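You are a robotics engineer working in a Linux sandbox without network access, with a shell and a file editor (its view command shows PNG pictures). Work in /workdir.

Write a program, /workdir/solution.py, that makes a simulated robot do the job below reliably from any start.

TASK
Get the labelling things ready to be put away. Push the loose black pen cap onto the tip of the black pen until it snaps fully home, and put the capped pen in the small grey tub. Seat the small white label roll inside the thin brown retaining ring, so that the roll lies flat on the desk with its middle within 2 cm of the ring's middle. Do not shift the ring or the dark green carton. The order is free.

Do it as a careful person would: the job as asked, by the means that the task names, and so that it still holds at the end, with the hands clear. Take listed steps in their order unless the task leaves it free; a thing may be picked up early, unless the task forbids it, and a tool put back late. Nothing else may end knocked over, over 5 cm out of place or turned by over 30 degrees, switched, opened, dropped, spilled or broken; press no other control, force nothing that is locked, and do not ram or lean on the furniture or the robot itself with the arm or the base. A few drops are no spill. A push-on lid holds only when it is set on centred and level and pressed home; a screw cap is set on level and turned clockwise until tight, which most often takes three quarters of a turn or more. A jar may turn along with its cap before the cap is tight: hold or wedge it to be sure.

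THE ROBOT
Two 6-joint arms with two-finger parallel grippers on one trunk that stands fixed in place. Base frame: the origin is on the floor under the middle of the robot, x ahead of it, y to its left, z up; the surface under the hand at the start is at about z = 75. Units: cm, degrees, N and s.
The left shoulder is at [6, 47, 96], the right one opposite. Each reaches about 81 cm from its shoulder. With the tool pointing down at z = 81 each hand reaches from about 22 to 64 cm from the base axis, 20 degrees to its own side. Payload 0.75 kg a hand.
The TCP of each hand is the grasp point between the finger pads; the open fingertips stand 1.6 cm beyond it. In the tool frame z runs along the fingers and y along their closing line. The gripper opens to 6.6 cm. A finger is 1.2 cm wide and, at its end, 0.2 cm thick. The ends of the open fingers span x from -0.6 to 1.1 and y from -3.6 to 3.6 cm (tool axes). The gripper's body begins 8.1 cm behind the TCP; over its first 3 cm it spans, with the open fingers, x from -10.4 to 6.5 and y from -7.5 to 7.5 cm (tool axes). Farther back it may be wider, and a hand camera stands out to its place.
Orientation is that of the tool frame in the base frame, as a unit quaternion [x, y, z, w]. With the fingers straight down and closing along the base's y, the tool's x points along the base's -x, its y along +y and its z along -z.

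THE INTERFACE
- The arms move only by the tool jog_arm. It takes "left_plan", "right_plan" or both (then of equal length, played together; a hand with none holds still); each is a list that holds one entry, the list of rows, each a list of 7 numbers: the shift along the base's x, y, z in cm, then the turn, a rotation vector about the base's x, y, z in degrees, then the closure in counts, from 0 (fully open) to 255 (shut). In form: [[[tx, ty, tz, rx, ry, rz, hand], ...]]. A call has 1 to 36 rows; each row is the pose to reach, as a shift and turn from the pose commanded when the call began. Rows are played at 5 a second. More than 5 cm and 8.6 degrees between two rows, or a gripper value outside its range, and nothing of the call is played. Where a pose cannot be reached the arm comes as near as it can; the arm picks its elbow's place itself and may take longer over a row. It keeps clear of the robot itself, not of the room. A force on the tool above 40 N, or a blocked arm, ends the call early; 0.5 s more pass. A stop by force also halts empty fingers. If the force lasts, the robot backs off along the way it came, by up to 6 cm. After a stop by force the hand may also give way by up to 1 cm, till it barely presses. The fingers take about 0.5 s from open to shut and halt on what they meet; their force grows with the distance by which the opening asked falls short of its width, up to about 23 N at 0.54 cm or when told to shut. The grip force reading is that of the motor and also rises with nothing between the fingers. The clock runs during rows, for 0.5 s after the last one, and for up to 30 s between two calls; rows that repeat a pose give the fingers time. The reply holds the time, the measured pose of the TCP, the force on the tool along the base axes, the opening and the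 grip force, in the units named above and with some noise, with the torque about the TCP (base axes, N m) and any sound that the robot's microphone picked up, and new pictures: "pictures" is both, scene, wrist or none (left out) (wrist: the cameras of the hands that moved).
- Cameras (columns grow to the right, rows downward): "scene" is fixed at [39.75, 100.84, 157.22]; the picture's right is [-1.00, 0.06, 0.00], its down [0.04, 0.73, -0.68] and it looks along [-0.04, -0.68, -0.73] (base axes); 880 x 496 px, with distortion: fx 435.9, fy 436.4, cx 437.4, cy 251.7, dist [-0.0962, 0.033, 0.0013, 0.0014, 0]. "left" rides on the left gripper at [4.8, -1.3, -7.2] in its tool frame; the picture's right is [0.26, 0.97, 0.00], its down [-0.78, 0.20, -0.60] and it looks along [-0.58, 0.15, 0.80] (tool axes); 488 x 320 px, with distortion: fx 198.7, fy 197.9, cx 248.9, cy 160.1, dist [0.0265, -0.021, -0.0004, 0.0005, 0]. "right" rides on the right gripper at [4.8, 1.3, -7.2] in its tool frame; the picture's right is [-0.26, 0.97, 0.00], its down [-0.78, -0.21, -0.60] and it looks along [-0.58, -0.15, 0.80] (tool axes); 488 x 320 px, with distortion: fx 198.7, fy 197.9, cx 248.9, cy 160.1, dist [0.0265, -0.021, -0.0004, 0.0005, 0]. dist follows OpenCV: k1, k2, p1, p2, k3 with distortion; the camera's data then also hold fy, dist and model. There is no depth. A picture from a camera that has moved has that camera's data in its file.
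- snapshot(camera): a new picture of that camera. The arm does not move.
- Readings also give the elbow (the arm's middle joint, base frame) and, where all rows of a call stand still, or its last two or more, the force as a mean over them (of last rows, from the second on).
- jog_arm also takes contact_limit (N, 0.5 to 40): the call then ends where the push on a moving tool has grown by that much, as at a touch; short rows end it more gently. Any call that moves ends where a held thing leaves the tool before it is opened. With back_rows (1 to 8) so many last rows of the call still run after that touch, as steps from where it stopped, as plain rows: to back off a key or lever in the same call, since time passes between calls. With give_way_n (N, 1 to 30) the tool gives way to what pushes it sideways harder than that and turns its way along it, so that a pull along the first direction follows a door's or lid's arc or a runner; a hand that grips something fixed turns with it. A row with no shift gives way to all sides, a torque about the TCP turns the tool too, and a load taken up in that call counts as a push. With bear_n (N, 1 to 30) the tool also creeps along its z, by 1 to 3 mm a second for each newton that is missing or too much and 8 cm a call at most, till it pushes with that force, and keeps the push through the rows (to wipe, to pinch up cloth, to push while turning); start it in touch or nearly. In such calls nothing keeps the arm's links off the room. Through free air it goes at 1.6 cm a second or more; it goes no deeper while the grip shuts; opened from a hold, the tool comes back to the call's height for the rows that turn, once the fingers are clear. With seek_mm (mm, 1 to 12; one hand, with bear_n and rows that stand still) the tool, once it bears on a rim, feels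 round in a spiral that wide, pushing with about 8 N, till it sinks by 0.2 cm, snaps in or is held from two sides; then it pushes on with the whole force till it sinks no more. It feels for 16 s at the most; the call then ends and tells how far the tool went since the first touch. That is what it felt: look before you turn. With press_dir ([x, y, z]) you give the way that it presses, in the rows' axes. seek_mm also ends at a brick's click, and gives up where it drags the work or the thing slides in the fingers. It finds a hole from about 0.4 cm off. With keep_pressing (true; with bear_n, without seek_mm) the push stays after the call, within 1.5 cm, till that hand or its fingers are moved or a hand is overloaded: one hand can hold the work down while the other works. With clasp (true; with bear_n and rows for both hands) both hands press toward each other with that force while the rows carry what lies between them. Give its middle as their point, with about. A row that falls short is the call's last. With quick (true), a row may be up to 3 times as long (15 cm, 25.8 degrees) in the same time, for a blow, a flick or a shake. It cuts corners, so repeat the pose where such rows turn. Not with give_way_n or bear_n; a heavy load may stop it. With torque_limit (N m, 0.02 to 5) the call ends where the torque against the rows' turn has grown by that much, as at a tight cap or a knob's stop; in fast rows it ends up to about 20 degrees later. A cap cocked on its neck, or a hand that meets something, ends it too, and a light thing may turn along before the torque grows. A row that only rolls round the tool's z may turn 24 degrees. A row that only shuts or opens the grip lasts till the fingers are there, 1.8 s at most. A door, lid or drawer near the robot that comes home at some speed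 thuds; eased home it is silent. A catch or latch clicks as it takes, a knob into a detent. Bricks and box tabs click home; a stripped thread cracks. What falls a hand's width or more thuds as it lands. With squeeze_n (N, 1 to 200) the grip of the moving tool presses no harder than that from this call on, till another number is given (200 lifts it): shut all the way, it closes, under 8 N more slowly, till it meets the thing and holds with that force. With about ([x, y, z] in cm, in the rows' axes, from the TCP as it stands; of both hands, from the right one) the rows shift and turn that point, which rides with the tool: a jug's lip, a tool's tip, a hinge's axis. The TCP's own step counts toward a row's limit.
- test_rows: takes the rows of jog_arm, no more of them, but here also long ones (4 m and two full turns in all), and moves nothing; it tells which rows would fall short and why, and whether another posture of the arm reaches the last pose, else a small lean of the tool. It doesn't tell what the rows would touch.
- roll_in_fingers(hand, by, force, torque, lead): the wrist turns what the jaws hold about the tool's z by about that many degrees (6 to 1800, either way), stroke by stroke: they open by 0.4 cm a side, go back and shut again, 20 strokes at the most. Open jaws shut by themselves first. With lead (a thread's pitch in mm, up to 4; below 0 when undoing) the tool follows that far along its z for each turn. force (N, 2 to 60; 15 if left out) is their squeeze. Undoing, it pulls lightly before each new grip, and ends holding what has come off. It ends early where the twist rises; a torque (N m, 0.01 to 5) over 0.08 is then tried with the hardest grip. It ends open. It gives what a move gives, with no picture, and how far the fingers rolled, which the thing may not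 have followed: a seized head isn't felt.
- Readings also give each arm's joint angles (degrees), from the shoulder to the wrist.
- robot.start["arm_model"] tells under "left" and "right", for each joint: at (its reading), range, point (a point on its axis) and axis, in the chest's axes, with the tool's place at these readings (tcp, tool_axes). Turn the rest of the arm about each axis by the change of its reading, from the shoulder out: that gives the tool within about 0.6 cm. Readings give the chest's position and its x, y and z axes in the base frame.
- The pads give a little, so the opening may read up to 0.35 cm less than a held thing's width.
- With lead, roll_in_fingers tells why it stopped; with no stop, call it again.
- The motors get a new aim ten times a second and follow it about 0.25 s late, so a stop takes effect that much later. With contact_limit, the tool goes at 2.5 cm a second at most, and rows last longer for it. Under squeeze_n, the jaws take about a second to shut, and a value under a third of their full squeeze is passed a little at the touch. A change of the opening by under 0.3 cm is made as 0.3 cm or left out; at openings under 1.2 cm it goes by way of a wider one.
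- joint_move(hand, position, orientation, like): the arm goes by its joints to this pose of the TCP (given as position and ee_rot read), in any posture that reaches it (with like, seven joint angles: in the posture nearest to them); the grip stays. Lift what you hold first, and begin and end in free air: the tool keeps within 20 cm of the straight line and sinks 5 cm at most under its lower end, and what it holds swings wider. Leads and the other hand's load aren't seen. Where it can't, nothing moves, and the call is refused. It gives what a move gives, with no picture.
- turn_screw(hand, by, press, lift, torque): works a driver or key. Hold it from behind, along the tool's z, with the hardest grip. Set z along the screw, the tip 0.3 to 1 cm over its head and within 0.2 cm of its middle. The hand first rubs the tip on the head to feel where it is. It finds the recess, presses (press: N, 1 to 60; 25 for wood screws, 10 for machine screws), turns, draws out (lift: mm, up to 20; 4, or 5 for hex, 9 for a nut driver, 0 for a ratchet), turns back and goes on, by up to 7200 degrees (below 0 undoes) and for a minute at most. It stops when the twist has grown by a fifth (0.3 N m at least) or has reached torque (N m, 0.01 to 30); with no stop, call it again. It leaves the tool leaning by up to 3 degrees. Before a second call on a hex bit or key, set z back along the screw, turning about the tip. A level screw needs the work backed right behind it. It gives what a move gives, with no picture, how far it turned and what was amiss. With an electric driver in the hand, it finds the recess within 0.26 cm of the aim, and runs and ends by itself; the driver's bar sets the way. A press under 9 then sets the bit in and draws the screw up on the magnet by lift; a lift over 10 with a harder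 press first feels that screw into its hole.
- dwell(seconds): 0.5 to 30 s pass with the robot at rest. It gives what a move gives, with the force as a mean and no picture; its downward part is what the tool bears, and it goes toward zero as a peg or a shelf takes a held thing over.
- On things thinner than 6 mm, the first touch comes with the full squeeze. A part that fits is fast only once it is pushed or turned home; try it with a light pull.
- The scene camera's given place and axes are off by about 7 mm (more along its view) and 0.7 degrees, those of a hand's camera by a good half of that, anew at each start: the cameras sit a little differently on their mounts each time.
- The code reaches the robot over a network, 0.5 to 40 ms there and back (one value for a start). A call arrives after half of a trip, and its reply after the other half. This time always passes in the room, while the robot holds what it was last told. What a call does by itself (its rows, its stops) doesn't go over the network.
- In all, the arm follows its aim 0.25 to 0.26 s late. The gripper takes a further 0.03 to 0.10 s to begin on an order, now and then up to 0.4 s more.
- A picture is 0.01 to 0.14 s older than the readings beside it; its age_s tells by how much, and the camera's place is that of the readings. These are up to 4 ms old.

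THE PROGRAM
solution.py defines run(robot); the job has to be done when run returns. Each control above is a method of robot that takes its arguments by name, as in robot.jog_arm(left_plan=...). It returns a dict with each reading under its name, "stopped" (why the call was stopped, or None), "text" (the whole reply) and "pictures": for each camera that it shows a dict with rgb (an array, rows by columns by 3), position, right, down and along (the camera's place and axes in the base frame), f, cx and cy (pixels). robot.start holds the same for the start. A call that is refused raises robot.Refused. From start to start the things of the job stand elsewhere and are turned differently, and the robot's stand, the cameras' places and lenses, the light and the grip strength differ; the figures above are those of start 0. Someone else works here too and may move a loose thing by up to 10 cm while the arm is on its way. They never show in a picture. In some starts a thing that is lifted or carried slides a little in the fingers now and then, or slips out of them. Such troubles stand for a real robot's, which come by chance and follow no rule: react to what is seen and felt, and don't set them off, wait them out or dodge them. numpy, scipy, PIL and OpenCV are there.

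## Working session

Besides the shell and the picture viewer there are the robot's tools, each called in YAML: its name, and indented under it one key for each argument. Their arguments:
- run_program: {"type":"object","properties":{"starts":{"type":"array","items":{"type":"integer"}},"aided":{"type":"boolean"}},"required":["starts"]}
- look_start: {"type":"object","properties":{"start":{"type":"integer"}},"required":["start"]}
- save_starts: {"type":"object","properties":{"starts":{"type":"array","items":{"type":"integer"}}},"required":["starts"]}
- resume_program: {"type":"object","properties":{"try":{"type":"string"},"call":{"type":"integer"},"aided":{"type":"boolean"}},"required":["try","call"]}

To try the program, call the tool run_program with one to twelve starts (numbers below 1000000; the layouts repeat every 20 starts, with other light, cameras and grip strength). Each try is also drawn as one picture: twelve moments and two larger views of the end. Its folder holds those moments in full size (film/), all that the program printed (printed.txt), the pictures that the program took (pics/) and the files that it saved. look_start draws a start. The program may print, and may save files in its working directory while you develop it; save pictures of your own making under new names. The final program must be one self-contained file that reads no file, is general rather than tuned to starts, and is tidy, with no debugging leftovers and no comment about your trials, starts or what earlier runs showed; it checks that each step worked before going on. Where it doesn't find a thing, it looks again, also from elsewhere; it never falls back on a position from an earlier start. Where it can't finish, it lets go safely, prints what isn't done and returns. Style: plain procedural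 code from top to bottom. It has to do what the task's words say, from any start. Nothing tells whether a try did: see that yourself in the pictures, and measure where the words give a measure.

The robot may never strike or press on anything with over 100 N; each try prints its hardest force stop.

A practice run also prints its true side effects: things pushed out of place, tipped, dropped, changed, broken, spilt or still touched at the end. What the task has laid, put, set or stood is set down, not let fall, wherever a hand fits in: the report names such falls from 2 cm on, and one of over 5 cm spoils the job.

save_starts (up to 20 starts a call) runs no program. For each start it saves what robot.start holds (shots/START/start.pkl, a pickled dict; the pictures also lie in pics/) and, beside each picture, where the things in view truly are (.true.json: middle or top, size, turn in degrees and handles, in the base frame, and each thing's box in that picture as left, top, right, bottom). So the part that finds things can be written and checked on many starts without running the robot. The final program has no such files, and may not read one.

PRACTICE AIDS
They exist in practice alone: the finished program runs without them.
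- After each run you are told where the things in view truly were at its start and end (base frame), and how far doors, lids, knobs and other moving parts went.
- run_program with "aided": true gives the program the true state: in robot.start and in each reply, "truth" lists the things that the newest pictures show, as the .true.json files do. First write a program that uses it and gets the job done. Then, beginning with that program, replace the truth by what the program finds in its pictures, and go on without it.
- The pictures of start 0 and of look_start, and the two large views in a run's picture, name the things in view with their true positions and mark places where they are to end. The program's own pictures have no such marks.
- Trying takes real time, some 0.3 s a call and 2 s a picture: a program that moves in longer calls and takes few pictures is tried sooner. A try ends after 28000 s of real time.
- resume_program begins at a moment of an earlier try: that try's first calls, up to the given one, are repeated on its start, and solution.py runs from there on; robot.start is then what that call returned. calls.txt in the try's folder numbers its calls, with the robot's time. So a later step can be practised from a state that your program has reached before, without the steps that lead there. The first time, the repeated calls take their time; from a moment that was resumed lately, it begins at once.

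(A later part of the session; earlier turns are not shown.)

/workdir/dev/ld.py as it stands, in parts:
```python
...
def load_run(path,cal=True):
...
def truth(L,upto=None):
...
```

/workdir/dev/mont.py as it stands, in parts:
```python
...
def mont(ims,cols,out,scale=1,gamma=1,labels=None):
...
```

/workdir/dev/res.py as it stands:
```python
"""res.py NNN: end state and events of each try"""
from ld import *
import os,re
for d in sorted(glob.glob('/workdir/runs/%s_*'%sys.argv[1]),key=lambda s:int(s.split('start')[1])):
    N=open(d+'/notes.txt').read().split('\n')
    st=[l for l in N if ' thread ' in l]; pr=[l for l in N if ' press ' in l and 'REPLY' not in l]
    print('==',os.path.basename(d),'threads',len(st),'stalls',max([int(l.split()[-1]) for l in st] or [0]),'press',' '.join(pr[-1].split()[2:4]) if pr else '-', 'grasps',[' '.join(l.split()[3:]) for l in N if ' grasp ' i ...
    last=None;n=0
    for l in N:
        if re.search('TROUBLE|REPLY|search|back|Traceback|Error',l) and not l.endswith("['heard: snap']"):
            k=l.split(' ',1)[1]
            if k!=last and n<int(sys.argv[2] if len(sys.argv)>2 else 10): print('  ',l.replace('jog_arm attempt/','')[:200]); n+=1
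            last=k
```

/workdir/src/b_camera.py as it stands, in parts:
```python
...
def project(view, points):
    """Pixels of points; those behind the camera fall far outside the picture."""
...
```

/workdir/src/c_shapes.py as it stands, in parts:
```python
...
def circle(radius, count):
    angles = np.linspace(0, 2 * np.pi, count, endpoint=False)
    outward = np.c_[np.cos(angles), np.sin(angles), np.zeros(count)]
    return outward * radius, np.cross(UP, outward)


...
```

run_program:
  starts: [335,330,352,340,341,343,344,345]
  aided: true

```text
start 335: the program ran to its end; ended at 259 s after 192 calls; force stops 0; side effects: none; picture: runs/035_start335/film.png
truly, at the start (base frame, cm): gel pen middle [52.0, -0.8, 85.8], turned -90.0 degrees; desk waste tub middle [42.0, 9.3, 78.0], turned -159.0 degrees; small label roll middle [50.0, -28.0, 76.8], turned -90.0 degrees; bare desk strip top [42.7, 8.0, 75.0], turned -90.0 degrees; pen cap middle [47.7, -8.5, 85.7], turned 0.0 degrees; near dust flap of the y-series carton middle [56.7, 47.5, 86.7], turned to 142.0 degrees (shut 0.0, open 150.0); brown rubber band middle [34.1, -29.0, 75.1], turned -91.0 degrees; ink pad middle [62.0, 62.0, 75.6], turned -90.0 degrees; sealed cragfil carton middle [48.0, -5.0, 80.1], turned -90.0 degrees; y-series carton tuck flap middle [67.8, 41.1, 95.7], turned to 18.0 degrees (shut 4.0, open 90.0); rubber stamp middle [71.0, 62.0, 78.9], turned -90.0 degrees; y-series carton lid middle [67.8, 41.0, 90.4], turned to 100.0 degrees (shut 0.0, open 175.0); tester switch middle [64.4, -29.6, 78.9], turned to -12.0 degrees (shut -12.0, open 12.0); tuck-top y-series carton middle [68.0, 47.0, 80.1], turned -92.0 degrees; test key middle [69.8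, -29.6, 78.8], slid to -0.0 (shut 0.0, open 0.2)
truly, at the end (base frame, cm): gel pen middle [42.3, 10.3, 77.9], turned 158.0 degrees; desk waste tub middle [42.0, 9.3, 78.0], turned -159.0 degrees; small label roll middle [34.2, -29.0, 76.8], turned -89.0 degrees; bare desk strip top [42.7, 8.0, 75.0], turned -90.0 degrees; brown rubber band middle [34.1, -29.0, 75.1], turned -91.0 degrees; near dust flap of the y-series carton middle [56.7, 47.5, 86.7], turned to 142.0 degrees (shut 0.0, open 150.0); y-series carton tuck flap middle [67.8, 41.1, 95.7], turned to 18.0 degrees (shut 4.0, open 90.0); y-series carton lid middle [67.8, 41.0, 90.4], turned to 100.0 degrees (shut 0.0, open 175.0); tester switch middle [64.4, -29.6, 78.9], turned to -12.0 degrees (shut -12.0, open 12.0); sealed cragfil carton middle [48.0, -4.9, 80.1], turned -90.0 degrees; lot k pouch middle [67.1, 32.3, 77.2]; sponge middle [62.0, -45.0, 76.6]; lot k pouch middle [67.0, 32.4, 76.3]; lot k pouch middle [66.7, 32.3, 75.4]; test key middle [69.8, -29.6, 78.8], slid to -0.0 (shut 0.0, open 0.2); pen cap middle [40.7, 4.1, 76.2], turned -44.0 degrees
truly, parts that move: near dust flap of the y-series carton turns from 0 (shut) to 150 (open) degrees: 142 at the start, 142 to 142 on the way, 142 at the end; y-series carton tuck flap turns from 4 (shut) to 90 (open) degrees: 18 at the start, 18 to 18 on the way, 18 at the end; y-series carton lid turns from 0 (shut) to 175 (open) degrees: 100 at the start, 100 to 100 on the way, 100 at the end; tester switch turns from -12 (shut) to 12 (open) degrees: -12 at the start, -12 to -12 on the way, -12 at the end; test key slides from 0 (shut) to 2 (open) mm: -0 at the start, -0 to -0 on the way, -0 at the end; contact bar turns from 0 (shut) to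 110 (open) degrees: 110 at the start, 110 to 110 on the way, 110 at the end
done: cap the pen
done: put the pen in the tub
done: seat the roll in the ring

start 330: the program ran to its end; ended at 437 s after 270 calls; force stops 0; side effects: none; picture: runs/035_start330/film.png
truly, at the start (base frame, cm): gel pen middle [57.0, -0.8, 85.8], turned -90.0 degrees; desk waste tub middle [46.5, 18.0, 78.0], turned -118.0 degrees; small label roll middle [58.0, -28.2, 76.8], turned 114.0 degrees; bare desk strip top [47.7, 8.0, 75.0], turned -90.0 degrees; brown rubber band middle [42.1, -39.5, 75.1], turned -89.0 degrees; pen cap middle [52.7, -8.5, 85.7], turned 0.0 degrees; sealed cragfil carton middle [53.0, -5.0, 80.1], turned -90.0 degrees; tester switch middle [69.4, -29.6, 78.9], turned to -12.0 degrees (shut -12.0, open 12.0); sponge middle [67.0, -45.0, 76.6]; test key middle [74.8, -29.6, 78.8], slid to -0.0 (shut 0.0, open 0.2); screen tester middle [76.0, -24.0, 77.4], turned -90.0 degrees; microfibre cloth middle [64.4, -61.3, 75.1], its own corners [[57.5, -54.8, 75.1], [58.1, -67.6, 75.2], [70.9, -67.6, 75.1], [70.3, -54.8, 75.3]], 100% lying open; bare phone screen middle [71.2, 8.5, 75.4], turned -93.0 degrees
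truly, at the end (base frame, cm): gel pen middle [46.9, 17.4, 78.1], turned 35.0 degrees; desk waste tub middle [46.5, 18.3, 78.0], turned -118.0 degrees; small label roll middle [42.3, -39.4, 76.8], turned 111.0 degrees; bare desk strip top [47.7, 8.0, 75.0], turned -90.0 degrees; pen cap middle [44.1, 23.1, 76.4], turned -157.0 degrees; brown rubber band middle [42.1, -39.5, 75.1], turned -89.0 degrees; near dust flap of the y-series carton middle [61.7, 47.5, 86.7], turned to 142.0 degrees (shut 0.0, open 150.0); sealed cragfil carton middle [53.0, -5.0, 80.1], turned -90.0 degrees; tester switch middle [69.4, -29.6, 78.9], turned to -12.0 degrees (shut -12.0, open 12.0); y-series carton tuck flap middle [72.8, 41.1, 95.7], turned to 18.0 degrees (shut 4.0, open 90.0); y-series carton lid middle [72.8, 41.0, 90.4], turned to 100.0 degrees (shut 0.0, open 175.0); sponge middle [67.0, -45.0, 76.6]; lot k pouch middle [72.1, 32.3, 77.2]; lot k pouch middle [72.0, 32.4, 76.3]; lot k pouch middle [71.7, 32.3, 75.4]; test key middle [74.8, -29.6, 78.8], slid to -0.0 (shut 0.0, open 0.2)
truly, parts that move: tester switch turns from -12 (shut) to 12 (open) degrees: -12 at the start, -12 to -12 on the way, -12 at the end; test key slides from 0 (shut) to 2 (open) mm: -0 at the start, -0 to -0 on the way, -0 at the end; near dust flap of the y-series carton turns from 0 (shut) to 150 (open) degrees: 142 at the start, 142 to 142 on the way, 142 at the end; y-series carton tuck flap turns from 4 (shut) to 90 (open) degrees: 18 at the start, 18 to 18 on the way, 18 at the end; y-series carton lid turns from 0 (shut) to 175 (open) degrees: 100 at the start, 100 to 100 on the way, 100 at the end; contact bar turns from 0 (shut) to 110 (open) degrees: 110 at the start, 110 to 110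 on the way, 110 at the end
cap_pen: injected
done: cap the pen
done: put the pen in the tub
done: seat the roll in the ring

start 352: the program ran to its end; ended at 506 s after 347 calls; force stops 0; side effects: none; picture: runs/035_start352/film.png
truly, at the start (base frame, cm): gel pen middle [57.0, -0.8, 85.8], turned -90.0 degrees; desk waste tub middle [46.6, 8.9, 78.0], turned 60.0 degrees; small label roll middle [57.9, -31.4, 76.8], turned -64.0 degrees; bare desk strip top [47.7, 8.0, 75.0], turned -90.0 degrees; pen cap middle [52.7, -8.5, 85.7], turned 0.0 degrees; sealed cragfil carton middle [53.0, -5.0, 80.1], turned -90.0 degrees; brown rubber band middle [40.7, -26.7, 75.1], turned -89.0 degrees; bare phone screen middle [71.2, 8.5, 75.4], turned -93.0 degrees; tester switch middle [69.4, -29.6, 78.9], turned to -12.0 degrees (shut -12.0, open 12.0); protective film middle [71.9, 17.5, 75.6], its own corners [[63.4, 20.4, 75.6], [63.9, 13.5, 75.6], [79.6, 14.6, 75.6], [79.1, 21.5, 75.6]], 100% lying open; filmed phone screen middle [71.5, 17.5, 75.4], turned -86.0 degrees
truly, at the end (base frame, cm): gel pen middle [45.6, 8.8, 77.9], turned -81.0 degrees; desk waste tub middle [46.7, 8.9, 78.0], turned 60.0 degrees; small label roll middle [40.8, -26.8, 76.8], turned -68.0 degrees; bare desk strip top [47.7, 8.0, 75.0], turned -90.0 degrees; brown rubber band middle [40.7, -26.7, 75.1], turned -89.0 degrees; near dust flap of the y-series carton middle [61.7, 47.5, 86.7], turned to 142.0 degrees (shut 0.0, open 150.0); pen cap middle [52.0, 9.6, 76.2], turned 71.0 degrees; tester switch middle [69.4, -29.6, 78.9], turned to -12.0 degrees (shut -12.0, open 12.0); sealed cragfil carton middle [52.9, -5.0, 80.1], turned -90.0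 degrees; y-series carton tuck flap middle [72.8, 41.1, 95.7], turned to 18.0 degrees (shut 4.0, open 90.0); y-series carton lid middle [72.8, 41.0, 90.4], turned to 100.0 degrees (shut 0.0, open 175.0); sponge middle [67.0, -45.0, 76.6]; lot k pouch middle [72.1, 32.4, 77.2]; test key middle [74.8, -29.6, 78.8], slid to -0.0 (shut 0.0, open 0.2); lot k pouch middle [71.9, 32.4, 76.3]; protective film middle [71.9, 17.5, 75.6], its own corners [[63.4, 20.4, 75.6], [63.9, 13.5, 75.6], [79.6, 14.6, 75.6], [79.1, 21.5, 75.6]], 100% lying open
truly, parts that move: tester switch turns from -12 (shut) to 12 (open) degrees: -12 at the start, -12 to -12 on the way, -12 at the end; near dust flap of the y-series carton turns from 0 (shut) to 150 (open) degrees: 142 at the start, 142 to 142 on the way, 142 at the end; y-series carton tuck flap turns from 4 (shut) to 90 (open) degrees: 18 at the start, 18 to 18 on the way, 18 at the end; y-series carton lid turns from 0 (shut) to 175 (open) degrees: 100 at the start, 100 to 100 on the way, 100 at the end; test key slides from 0 (shut) to 2 (open) mm: -0 at the start, -0 to -0 on the way, -0 at the end; contact bar turns from 0 (shut) to 110 (open) degrees: 110 at the start, 110 to 110 on the way, 110 at the end
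cap_pen: the cap does not snap on
done: cap the pen
done: put the pen in the tub
done: seat the roll in the ring

start 340: the program ran to its end; ended at 293 s after 196 calls; force stops 0; side effects: none; picture: runs/035_start340/film.png
truly, at the start (base frame, cm): gel pen middle [52.0, 4.2, 85.8], turned -90.0 degrees; desk waste tub middle [41.5, 23.1, 78.0], turned 51.0 degrees; small label roll middle [40.9, -28.9, 76.8], turned 176.0 degrees; bare desk strip top [42.7, 13.0, 75.0], turned -90.0 degrees; pen cap middle [47.7, -3.5, 85.7], turned 0.0 degrees; brown rubber band middle [48.1, -12.3, 75.1], turned -89.0 degrees; sealed cragfil carton middle [48.0, 0.0, 80.1], turned -90.0 degrees; tester switch middle [64.4, -24.6, 78.9], turned to -12.0 degrees (shut -12.0, open 12.0); test key middle [69.8, -24.6, 78.8], slid to -0.0 (shut 0.0, open 0.2); sponge middle [62.0, -40.0, 76.6]; screen tester middle [71.0, -19.0, 77.4], turned -90.0 degrees; contact bar middle [74.2, -6.9, 85.2], turned to 110.0 degrees (shut 0.0, open 110.0); lot h pouch middle [67.1, 3.2, 75.6]
truly, at the end (base frame, cm): gel pen middle [42.2, 23.0, 77.9], turned 93.0 degrees; desk waste tub middle [41.1, 23.1, 78.0], turned 51.0 degrees; small label roll middle [48.2, -12.2, 76.8], turned -138.0 degrees; bare desk strip top [42.7, 13.0, 75.0], turned -90.0 degrees; pen cap middle [35.7, 23.3, 76.4], turned 100.0 degrees; near dust flap of the y-series carton middle [56.7, 52.5, 86.7], turned to 142.0 degrees (shut 0.0, open 150.0); brown rubber band middle [48.1, -12.3, 75.1], turned -89.0 degrees; tester switch middle [64.4, -24.6, 78.9], turned to -12.0 degrees (shut -12.0, open 12.0); sponge middle [62.0, -40.0, 76.6]; y-series carton tuck flap middle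 [67.8, 46.1, 95.7], turned to 18.0 degrees (shut 4.0, open 90.0); y-series carton lid middle [67.8, 46.0, 90.4], turned to 100.0 degrees (shut 0.0, open 175.0); lot k pouch middle [67.1, 37.3, 77.2]; test key middle [69.8, -24.6, 78.8], slid to -0.0 (shut 0.0, open 0.2); lot k pouch middle [67.0, 37.4, 76.3]; protective film middle [66.9, 22.4, 75.6], its own corners [[58.4, 25.4, 75.6], [58.9, 18.5, 75.6], [74.6, 19.6, 75.6], [74.1, 26.5, 75.6]], 100% lying open; filmed phone screen middle [66.5, 22.5, 75.4], turned -86.0 degrees
truly, parts that move: tester switch turns from -12 (shut) to 12 (open) degrees: -12 at the start, -12 to -12 on the way, -12 at the end; test key slides from 0 (shut) to 2 (open) mm: -0 at the start, -0 to -0 on the way, -0 at the end; contact bar turns from 0 (shut) to 110 (open) degrees: 110 at the start, 110 to 110 on the way, 110 at the end; near dust flap of the y-series carton turns from 0 (shut) to 150 (open) degrees: 142 at the start, 142 to 142 on the way, 142 at the end; y-series carton tuck flap turns from 4 (shut) to 90 (open) degrees: 18 at the start, 18 to 18 on the way, 18 at the end; y-series carton lid turns from 0 (shut) to 175 (open) degrees: 100 at the start, 100 to 100 on the way, 100 at the end
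cap_pen: the cap slipped out of the fingers
stow_pen: the pen is not seen in the tub
done: cap the pen
done: put the pen in the tub
done: seat the roll in the ring

start 341: the program ran to its end; ended at 288 s after 191 calls; force stops 0; side effects: none; picture: runs/035_start341/film.png
truly, at the start (base frame, cm): gel pen middle [52.0, 4.2, 85.8], turned -90.0 degrees; desk waste tub middle [43.7, 25.6, 78.0], turned -168.0 degrees; small label roll middle [52.3, -22.0, 76.8], turned 81.0 degrees; bare desk strip top [42.7, 13.0, 75.0], turned -90.0 degrees; pen cap middle [47.7, -3.5, 85.7], turned 0.0 degrees; sealed cragfil carton middle [48.0, 0.0, 80.1], turned -90.0 degrees; brown rubber band middle [36.2, -26.2, 75.1], turned -89.0 degrees; bare phone screen middle [66.2, 13.5, 75.4], turned -93.0 degrees; silicone work mat middle [67.5, 13.0, 75.1], turned -89.0 degrees; lot h pouch middle [67.1, 3.2, 75.6]
truly, at the end (base frame, cm): gel pen middle [44.1, 26.6, 77.9], turned 152.0 degrees; desk waste tub middle [43.7, 25.6, 78.0], turned -168.0 degrees; small label roll middle [36.2, -26.3, 76.8], turned 80.0 degrees; bare desk strip top [42.7, 13.0, 75.0], turned -90.0 degrees; brown rubber band middle [36.2, -26.2, 75.1], turned -89.0 degrees; pen cap middle [41.6, 20.7, 76.2], turned -45.0 degrees; near dust flap of the y-series carton middle [56.7, 52.5, 86.7], turned to 142.0 degrees (shut 0.0, open 150.0); tester switch middle [64.4, -24.6, 78.9], turned to -12.0 degrees (shut -12.0, open 12.0); sponge middle [62.0, -40.0, 76.6]; y-series carton tuck flap middle [67.8, 46.1, 95.7], turned to 18.0 degrees (shut 4.0, open 90.0); y-series carton lid middle [67.8, 46.0, 90.4], turned to 100.0 degrees (shut 0.0, open 175.0);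 lot k pouch middle [67.1, 37.3, 77.2]; test key middle [69.8, -24.6, 78.8], slid to -0.0 (shut 0.0, open 0.2); lot k pouch middle [67.0, 37.4, 76.3]; protective film middle [66.9, 22.4, 75.6], its own corners [[58.4, 25.4, 75.6], [58.9, 18.5, 75.6], [74.6, 19.6, 75.6], [74.1, 26.5, 75.6]], 100% lying open; filmed phone screen middle [66.5, 22.5, 75.4], turned -86.0 degrees
truly, parts that move: near dust flap of the y-series carton turns from 0 (shut) to 150 (open) degrees: 142 at the start, 142 to 142 on the way, 142 at the end; y-series carton tuck flap turns from 4 (shut) to 90 (open) degrees: 18 at the start, 18 to 18 on the way, 18 at the end; tester switch turns from -12 (shut) to 12 (open) degrees: -12 at the start, -12 to -12 on the way, -12 at the end; y-series carton lid turns from 0 (shut) to 175 (open) degrees: 100 at the start, 100 to 100 on the way, 100 at the end; test key slides from 0 (shut) to 2 (open) mm: -0 at the start, -0 to -0 on the way, -0 at the end; contact bar turns from 0 (shut) to 110 (open) degrees: 110 at the start, 110 to 110 on the way, 110 at the end
cap_pen: the cap slipped out of the fingers
done: cap the pen
done: put the pen in the tub
done: seat the roll in the ring

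start 343: the program ran to its end; ended at 292 s after 184 calls; force stops 0; side effects: none; picture: runs/035_start343/film.png
truly, at the start (base frame, cm): gel pen middle [52.0, 4.2, 85.8], turned -90.0 degrees; desk waste tub middle [35.9, 25.4, 78.0], turned 37.0 degrees; small label roll middle [52.7, -17.0, 76.8], turned -95.0 degrees; bare desk strip top [42.7, 13.0, 75.0], turned -90.0 degrees; pen cap middle [47.7, -3.5, 85.7], turned 0.0 degrees; sealed cragfil carton middle [48.0, 0.0, 80.1], turned -90.0 degrees; brown rubber band middle [35.5, -36.4, 75.1], turned -89.0 degrees; bare phone screen middle [66.2, 13.5, 75.4], turned -93.0 degrees; silicone work mat middle [67.5, 13.0, 75.1], turned -89.0 degrees; lot h pouch middle [67.1, 3.2, 75.6]; protective film middle [66.9, 22.4, 75.6], its own corners [[58.4, 25.4, 75.6], [58.9, 18.5, 75.6], [74.6, 19.6, 75.6], [74.1, 26.5, 75.6]], 100% lying open; filmed phone screen middle [66.5, 22.5, 75.4], turned -86.0 degrees
truly, at the end (base frame, cm): gel pen middle [35.8, 24.5, 77.9], turned 11.0 degrees; desk waste tub middle [35.8, 25.6, 78.0], turned 37.0 degrees; small label roll middle [35.7, -36.5, 76.8], turned -99.0 degrees; bare desk strip top [42.7, 13.0, 75.0], turned -90.0 degrees; pen cap middle [35.6, 31.0, 76.3], turned 27.0 degrees; brown rubber band middle [35.5, -36.4, 75.1], turned -89.0 degrees; near dust flap of the y-series carton middle [56.7, 52.5, 86.7], turned to 142.0 degrees (shut 0.0, open 150.0); tester switch middle [64.4, -24.6, 78.9], turned to -12.0 degrees (shut -12.0, open 12.0); sponge middle [62.0, -40.0, 76.6]; y-series carton tuck flap middle [67.8, 46.1, 95.7], turned to 18.0 degrees (shut 4.0, open 90.0); y-series carton lid middle [67.8, 46.0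, 90.4], turned to 100.0 degrees (shut 0.0, open 175.0); lot k pouch middle [67.1, 37.3, 77.2]; protective film middle [66.9, 22.4, 75.6], its own corners [[58.4, 25.4, 75.6], [58.9, 18.5, 75.6], [74.6, 19.6, 75.6], [74.1, 26.5, 75.6]], 100% lying open; lot k pouch middle [67.0, 37.4, 76.3]; filmed phone screen middle [66.5, 22.5, 75.4], turned -86.0 degrees; lot k pouch middle [66.7, 37.3, 75.4]
truly, parts that move: near dust flap of the y-series carton turns from 0 (shut) to 150 (open) degrees: 142 at the start, 142 to 142 on the way, 142 at the end; y-series carton tuck flap turns from 4 (shut) to 90 (open) degrees: 18 at the start, 18 to 18 on the way, 18 at the end; y-series carton lid turns from 0 (shut) to 175 (open) degrees: 100 at the start, 100 to 100 on the way, 100 at the end; tester switch turns from -12 (shut) to 12 (open) degrees: -12 at the start, -12 to -12 on the way, -12 at the end; test key slides from 0 (shut) to 2 (open) mm: -0 at the start, -0 to -0 on the way, -0 at the end; contact bar turns from 0 (shut) to 110 (open) degrees: 110 at the start, 110 to 110 on the way, 110 at the end
cap_pen: the cap slipped out of the fingers
done: cap the pen
done: put the pen in the tub
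done: seat the roll in the ring

start 344: the program ran to its end; ended at 913 s after 414 calls; force stops 0; side effects: none; picture: runs/035_start344/film.png
truly, at the start (base frame, cm): gel pen middle [52.0, 4.2, 85.8], turned -90.0 degrees; desk waste tub middle [34.9, 22.5, 78.0], turned 5.0 degrees; small label roll middle [50.4, -14.9, 76.8], turned -16.0 degrees; bare desk strip top [42.7, 13.0, 75.0], turned -90.0 degrees; pen cap middle [47.7, -3.5, 85.7], turned 0.0 degrees; sealed cragfil carton middle [48.0, 0.0, 80.1], turned -90.0 degrees; brown rubber band middle [44.4, -30.4, 75.1], turned -89.0 degrees; tester switch middle [64.4, -24.6, 78.9], turned to -12.0 degrees (shut -12.0, open 12.0); bare phone screen middle [66.2, 13.5, 75.4], turned -93.0 degrees; silicone work mat middle [67.5, 13.0, 75.1], turned -89.0 degrees; lot h pouch middle [67.1, 3.2, 75.6]; protective film middle [66.9, 22.4, 75.6], its own corners [[58.4, 25.4, 75.6], [58.9, 18.5, 75.6], [74.6, 19.6, 75.6], [74.1, 26.5, 75.6]], 100% lying open; filmed phone screen middle [66.5, 22.5, 75.4], turned -86.0 degrees; sponge middle [62.0, -40.0, 76.6]; test key middle [69.8, -24.6, 78.8], slid to -0.0 (shut 0.0, open 0.2); screen tester middle [71.0, -19.0, 77.4], turned -90.0 degrees
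truly, at the end (base frame, cm): gel pen middle [49.0, 19.8, 75.5], turned -106.0 degrees; desk waste tub middle [34.4, 22.4, 78.0], turned 5.0 degrees; small label roll middle [44.5, -30.4, 76.8], turned -14.0 degrees; bare desk strip top [42.7, 13.0, 75.0], turned -90.0 degrees; brown rubber band middle [44.4, -30.4, 75.1], turned -89.0 degrees; tester switch middle [64.4, -24.6, 78.9], turned to -12.0 degrees (shut -12.0, open 12.0); near dust flap of the y-series carton middle [56.7, 52.5, 86.7], turned to 142.0 degrees (shut 0.0, open 150.0); sponge middle [62.0, -40.0, 76.6]; y-series carton tuck flap middle [67.8, 46.1, 95.7], turned to 18.0 degrees (shut 4.0, open 90.0); y-series carton lid middle [67.8, 46.0, 90.4], turned to 100.0 degrees (shut 0.0, open 175.0); pen cap middle [46.0, 0.3, 85.9], turned 177.0 degrees; lot k pouch middle [67.1, 37.3, 77.2]; protective film middle [66.9, 22.4, 75.6], its own corners [[58.4, 25.4, 75.6], [58.9, 18.5, 75.6], [74.6, 19.6, 75.6], [74.1, 26.5, 75.6]], 100% lying open; filmed phone screen middle [66.5, 22.5, 75.4], turned -86.0 degrees; lot k pouch middle [67.0, 37.4, 76.3]; test key middle [69.8, -24.6, 78.8], slid to -0.0 (shut 0.0, open 0.2)
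truly, parts that move: tester switch turns from -12 (shut) to 12 (open) degrees: -12 at the start, -12 to -12 on the way, -12 at the end; test key slides from 0 (shut) to 2 (open) mm: -0 at the start, -0 to -0 on the way, -0 at the end; near dust flap of the y-series carton turns from 0 (shut) to 150 (open) degrees: 142 at the start, 142 to 142 on the way, 142 at the end; y-series carton tuck flap turns from 4 (shut) to 90 (open) degrees: 18 at the start, 18 to 18 on the way, 18 at the end; y-series carton lid turns from 0 (shut) to 175 (open) degrees: 100 at the start, 100 to 100 on the way, 100 at the end; contact bar turns from 0 (shut) to 110 (open) degrees: 110 at the start, 110 to 110 on the way, 110 at the end
cap_pen: the cap slipped out of the fingers
cap_pen: the cap cannot be found
cap_pen: the cap cannot be found
cap_pen: the cap cannot be found
cap_pen: the cap cannot be found
NOT DONE: cap the pen
NOT DONE: put the pen in the tub
done: seat the roll in the ring

start 345: the program ran to its end; ended at 945 s after 457 calls; force stops 0; side effects: none; picture: runs/035_start345/film.png
truly, at the start (base frame, cm): gel pen middle [52.0, 4.2, 85.8], turned -90.0 degrees; desk waste tub middle [40.2, 20.3, 78.0], turned 127.0 degrees; small label roll middle [48.3, -15.9, 76.8], turned -111.0 degrees; bare desk strip top [42.7, 13.0, 75.0], turned -90.0 degrees; pen cap middle [47.7, -3.5, 85.7], turned 0.0 degrees; brown rubber band middle [36.4, -14.5, 75.1], turned -89.0 degrees; sealed cragfil carton middle [48.0, 0.0, 80.1], turned -90.0 degrees; tester switch middle [64.4, -24.6, 78.9], turned to -12.0 degrees (shut -12.0, open 12.0); contact bar middle [74.2, -6.9, 85.2], turned to 110.0 degrees (shut 0.0, open 110.0); test key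 middle [69.8, -24.6, 78.8], slid to -0.0 (shut 0.0, open 0.2); lot h pouch middle [67.1, 3.2, 75.6]; screen tester middle [71.0, -19.0, 77.4], turned -90.0 degrees
truly, at the end (base frame, cm): gel pen middle [49.5, 27.6, 75.5], turned 45.0 degrees; desk waste tub middle [40.2, 20.3, 78.0], turned 127.0 degrees; small label roll middle [36.4, -14.6, 76.8], turned -110.0 degrees; bare desk strip top [42.7, 13.0, 75.0], turned -90.0 degrees; brown rubber band middle [36.4, -14.5, 75.1], turned -89.0 degrees; near dust flap of the y-series carton middle [56.7, 52.5, 86.7], turned to 142.0 degrees (shut 0.0, open 150.0); tester switch middle [64.4, -24.6, 78.9], turned to -12.0 degrees (shut -12.0, open 12.0); sponge middle [62.0, -40.0, 76.6]; y-series carton tuck flap middle [67.8, 46.1, 95.7], turned to 18.0 degrees (shut 4.0, open 90.0); y-series carton lid middle [67.8, 46.0, 90.4], turned to 100.0 degrees (shut 0.0, open 175.0); pen cap middle [44.1, 0.5, 85.9], turned 1.0 degrees; lot k pouch middle [67.1, 37.3, 77.2]; test key middle [69.8, -24.6, 78.8], slid to -0.0 (shut 0.0, open 0.2); lot k pouch middle [67.0, 37.4, 76.3]; protective film middle [66.9, 22.4, 75.6], its own corners [[58.4, 25.4, 75.6], [58.9, 18.5, 75.6], [74.6, 19.6, 75.6], [74.1, 26.5, 75.6]], 100% lying open; filmed phone screen middle [66.5, 22.5, 75.4], turned -86.0 degrees
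truly, parts that move: tester switch turns from -12 (shut) to 12 (open) degrees: -12 at the start, -12 to -12 on the way, -12 at the end; contact bar turns from 0 (shut) to 110 (open) degrees: 110 at the start, 110 to 110 on the way, 110 at the end; test key slides from 0 (shut) to 2 (open) mm: -0 at the start, -0 to -0 on the way, -0 at the end; near dust flap of the y-series carton turns from 0 (shut) to 150 (open) degrees: 142 at the start, 142 to 142 on the way, 142 at the end; y-series carton tuck flap turns from 4 (shut) to 90 (open) degrees: 18 at the start, 18 to 18 on the way, 18 at the end; y-series carton lid turns from 0 (shut) to 175 (open) degrees: 100 at the start, 100 to 100 on the way, 100 at the end
cap_pen: the cap slipped out of the fingers
cap_pen: the cap cannot be found
cap_pen: the cap cannot be found
cap_pen: the pen slipped out of the fingers
cap_pen: the cap cannot be found
NOT DONE: cap the pen
NOT DONE: put the pen in the tub
done: seat the roll in the ring
```

```bash
cd /workdir/dev; python3 res.py 035 7 | cut -c1-170; grep -h "in tub" ../runs/035_start340/notes.txt; cat > an74.py <<'E'
from crop import *
import copy
ims=[];lab=[]
for run in ('035_start344','035_start345'):
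    L,V=load_run('../runs/'+run)
    S=[v for v in V if 'search' in v['stack']][:8]
    T=truth(L)['cap']; print(run,T,[ (x['centre'],x.get('yaw'),x.get('tilt'),x.get('size')) for x in S[0]['truth'] if x['name']=='pen cap'])
    for v in S[:6]:
        im=np.ascontiguousarray(v['rgb'][...,::-1]).copy(); im[v['free']==0]//=2
        q=project(v,T[0]); cv2.circle(im,tuple(q.astype(int)),25,(0,0,255),1); ims.append(im); lab.append('%s %d'%(run[-3:],v['call']))
mont(ims,3,'/workdir/v/a.png',0.9,0.7,lab)
E
python3 an74.py
```

```text
== 035_start330 threads 20 stalls 0 press 6.0 4.92 grasps ['45 -10 True 0.16', '45 0 True 0.4', '45 0 True 0.32', '45 0 True 0.4'] 3 done
   95 TROUBLE injected trouble
   95 TROUBLE cap_pen injected
   98 back 11.31 [0.06, -0.0, 0.01]
== 035_start335 threads 22 stalls 1 press 6.0 5.16 grasps ['45 0 True 0.4', '45 0 True 0.4'] 3 done
   97 TROUBLE injected stop
   101 back 7.01 [0.14, -0.01, -1.03]
== 035_start340 threads 10 stalls 0 press 6.0 5.14 grasps ['45 0 True 0.4', '45 0 True 0.4', '45 0 True 0.4'] 3 done
   71 TROUBLE injected drop right [44.13, 0.33, 94.17]
   73 TROUBLE cap_pen the cap slipped out of the fingers
   81 search cap [47.17, 0.38, 85.72] 82.34
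   152 TROUBLE stow_pen the pen is not seen in the tub
== 035_start341 threads 9 stalls 0 press 7.5 5.05 grasps ['45 0 True 0.4', '45 0 True 0.4', '45 0 True 0.4'] 3 done
   76 TROUBLE injected drop right [44.04, 0.19, 93.94]
   77 REPLY cap_pen/join/line_up/_drop None ['heard: thud']
   78 TROUBLE cap_pen the cap slipped out of the fingers
   86 search cap [48.35, 0.31, 85.09] 86.66
== 035_start343 threads 9 stalls 0 press 6.0 5.11 grasps ['45 0 True 0.4', '45 0 True 0.4', '45 0 True 0.4'] 3 done
   71 TROUBLE injected drop right [43.97, 0.18, 94.02]
   73 TROUBLE cap_pen the cap slipped out of the fingers
   81 search cap [47.19, 0.11, 85.7] 82.76
== 035_start344 threads 0 stalls 0 press - grasps ['45 0 True 0.4', '45 0 True 0.4', '45 0 True 0.4', '45 0 True 0.4'] 1 done
   71 TROUBLE injected drop right [43.94, 0.26, 94.09]
   73 TROUBLE cap_pen the cap slipped out of the fingers
   81 search cap [45.54, 0.49, 85.43] 87.72
   117 search cap [45.49, 0.36, 85.39] 87.59
   153 search cap [45.49, 0.39, 85.39] 87.1
   189 TROUBLE cap_pen the cap cannot be found
   220 search cap [45.5, 0.38, 85.41] 87.5
== 035_start345 threads 0 stalls 0 press - grasps ['45 0 True 0.4', '45 0 True 0.4', '45 0 True 0.4', '45 0 True 0.4', '15 0 True 0.4', '15 0 True 0.4', '15 0 True 0.4', 
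   73 TROUBLE injected drop right [44.09, 0.2, 94.01]
   75 TROUBLE cap_pen the cap slipped out of the fingers
   83 search cap [44.06, 0.4, 85.77] 88.68
   103 search cap [44.03, 0.24, 85.79] 89.49
   123 search cap [44.04, 0.23, 85.78] 89.29
   159 TROUBLE cap_pen the cap cannot be found
   190 search cap [44.01, 0.19, 85.88] 90.88
== 035_start352 threads 40 stalls 0 press 6.0 5.1 grasps ['45 -5 True 0.32', '45 0 True 0.4', '45 0 True 0.4', '45 0 True 0.4'] 3 done
   98 TROUBLE injected no press
   102 back 7.18 [0.06, -0.0, 0.04]
   126 TROUBLE injected no press
   130 back 7.27 [0.34, 0.01, -0.11]
   150 TROUBLE injected no press
   154 back 7.28 [0.07, 0.01, 0.17]
   154 TROUBLE cap_pen the cap does not snap on
152 in tub [39.74, 22.9, 77.8] 0.47 177
152 in tub [40.79, 24.65, 77.96] 0.25 179
152 in tub [41.47, 21.38, 78.01] 0.19 132
152 in tub [43.03, 22.75, 78.22] 0.49 192
157 in tub [39.77, 22.98, 77.77] 0.44 363
157 in tub [40.89, 24.21, 78.25] 0.23 369
157 in tub [42.19, 21.45, 78.28] 0.25 312
157 in tub [42.35, 22.79, 77.58] 0.53 384
035_start344 (array([46. ,  0.3, 85.9]), 177.0, 90) [([46.0, 0.3, 85.9], 177.0, 90, [1.0, 1.3, 4.2])]
035_start345 (array([44.1,  0.5, 85.9]), 1.0, 90) [([44.1, 0.5, 85.9], 1.0, 90, [1.0, 1.3, 4.2])]
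```

View /workdir/v/a.png

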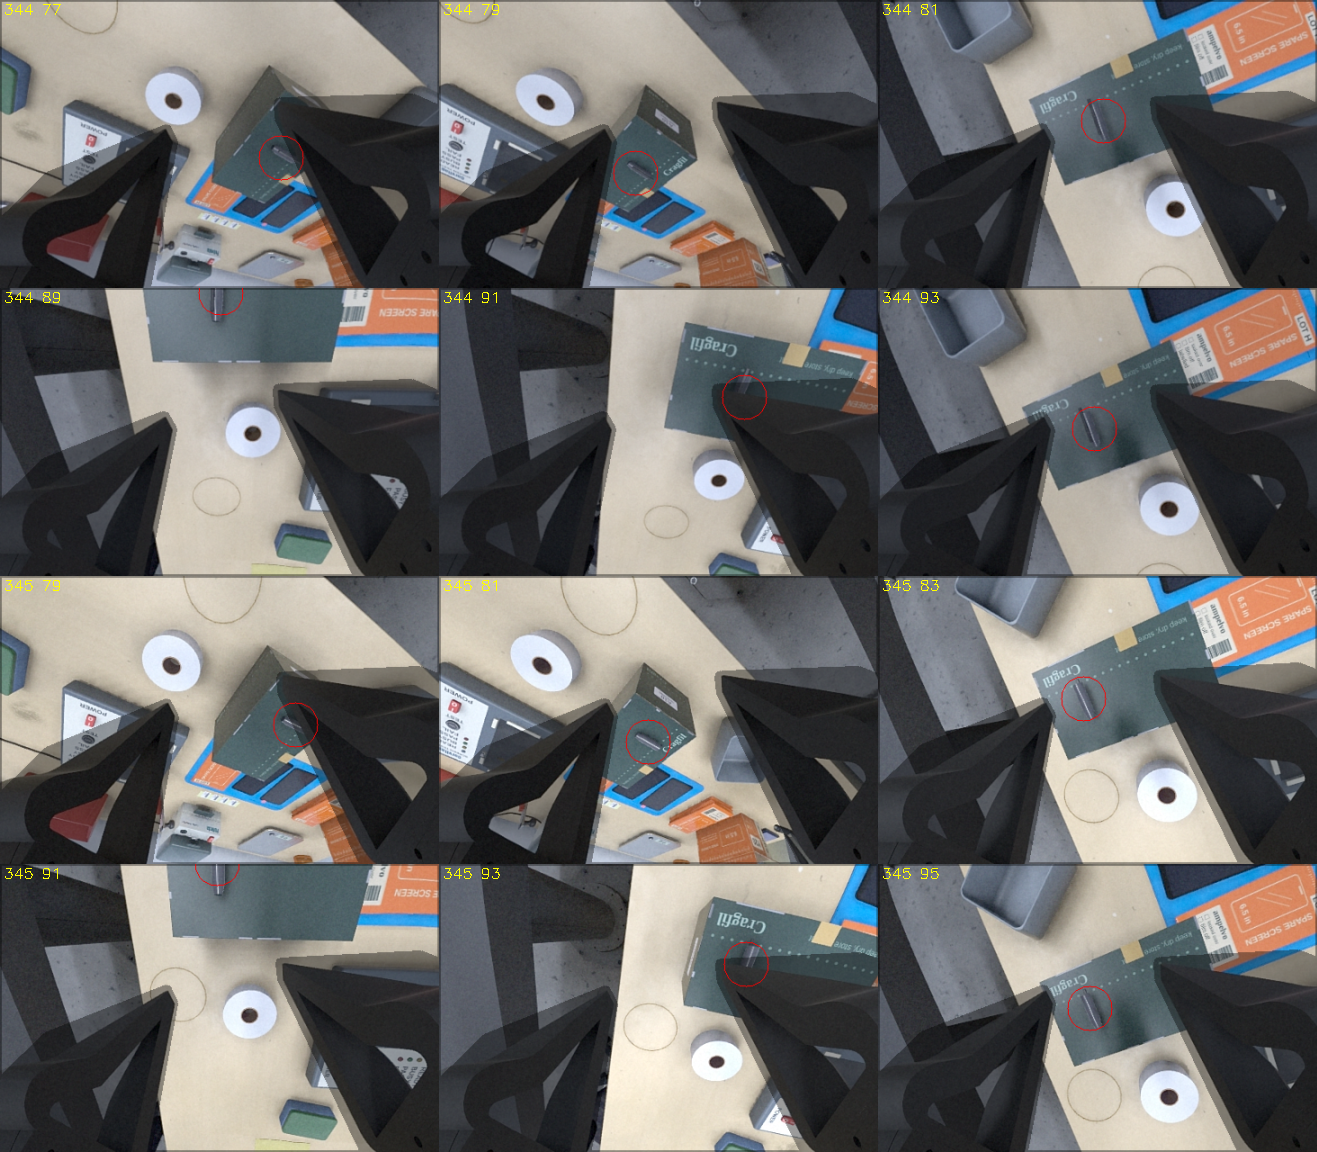

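```bash
cd /workdir; ls; ls dev | head -150; wc -l src/*.py; ls runs | tail -30
```

```text
dev
pics
runs
shots
solution.py
src
start0
v
an1.py
an10.py
an11.py
an12.py
an13.py
an14.py
an15.py
an16.py
an17.py
an18.py
an19.py
an2.py
an20.py
an21.py
an22.py
an23.py
an24.py
an25.py
an26.py
an27.py
an28.py
an29.py
an3.py
an30.py
an31.py
an32.py
an33.py
an34.py
an35.py
an4.py
an40.py
an41.py
an42.py
an43.py
an44.py
an45.py
an46.py
an5.py
an50.py
an51.py
an52.py
an53.py
an54.py
an55.py
an6.py
an60.py
an61.py
an62.py
an63.py
an64.py
an65.py
an66.py
an67.py
an68.py
an69.py
an7.py
an70.py
an71.py
an72.py
an73.py
an74.py
an8.py
an9.py
ba.py
base.py
build.py
chk.py
crop.py
final.py
final_v1.py
final_v2.py
fing.py
gauges.pkl
geo.py
harness.py
kin.py
layouts.py
ld.py
ld2.py
mont.py
res.py
show.py
src_v1
src_v2
src_v3
src_v4
src_v5
src_v6
sub.py
sum.sh
t1.py
t10.py
t2.py
t3.py
t4.py
t5.py
t6.py
t7.py
t8.py
t9.py
  308 src/a_motion.py
  249 src/b_camera.py
  224 src/c_shapes.py
  140 src/d_find.py
  183 src/e_plan.py
  125 src/f_look.py
  191 src/g_grasp.py
  174 src/h_join.py
  155 src/i_jobs.py
 1749 total
031_start203
031_start204
031_start205
031_start206
031_start207
031_start208
031_start209
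032_start208
033_start208
033_start310
033_start311
033_start312
033_start313
033_start314
034_start312
034_start322
034_start326
034_start328
034_start330
034_start331
034_start332
034_start335
035_start330
035_start335
035_start340
035_start341
035_start343
035_start344
035_start345
035_start352
```

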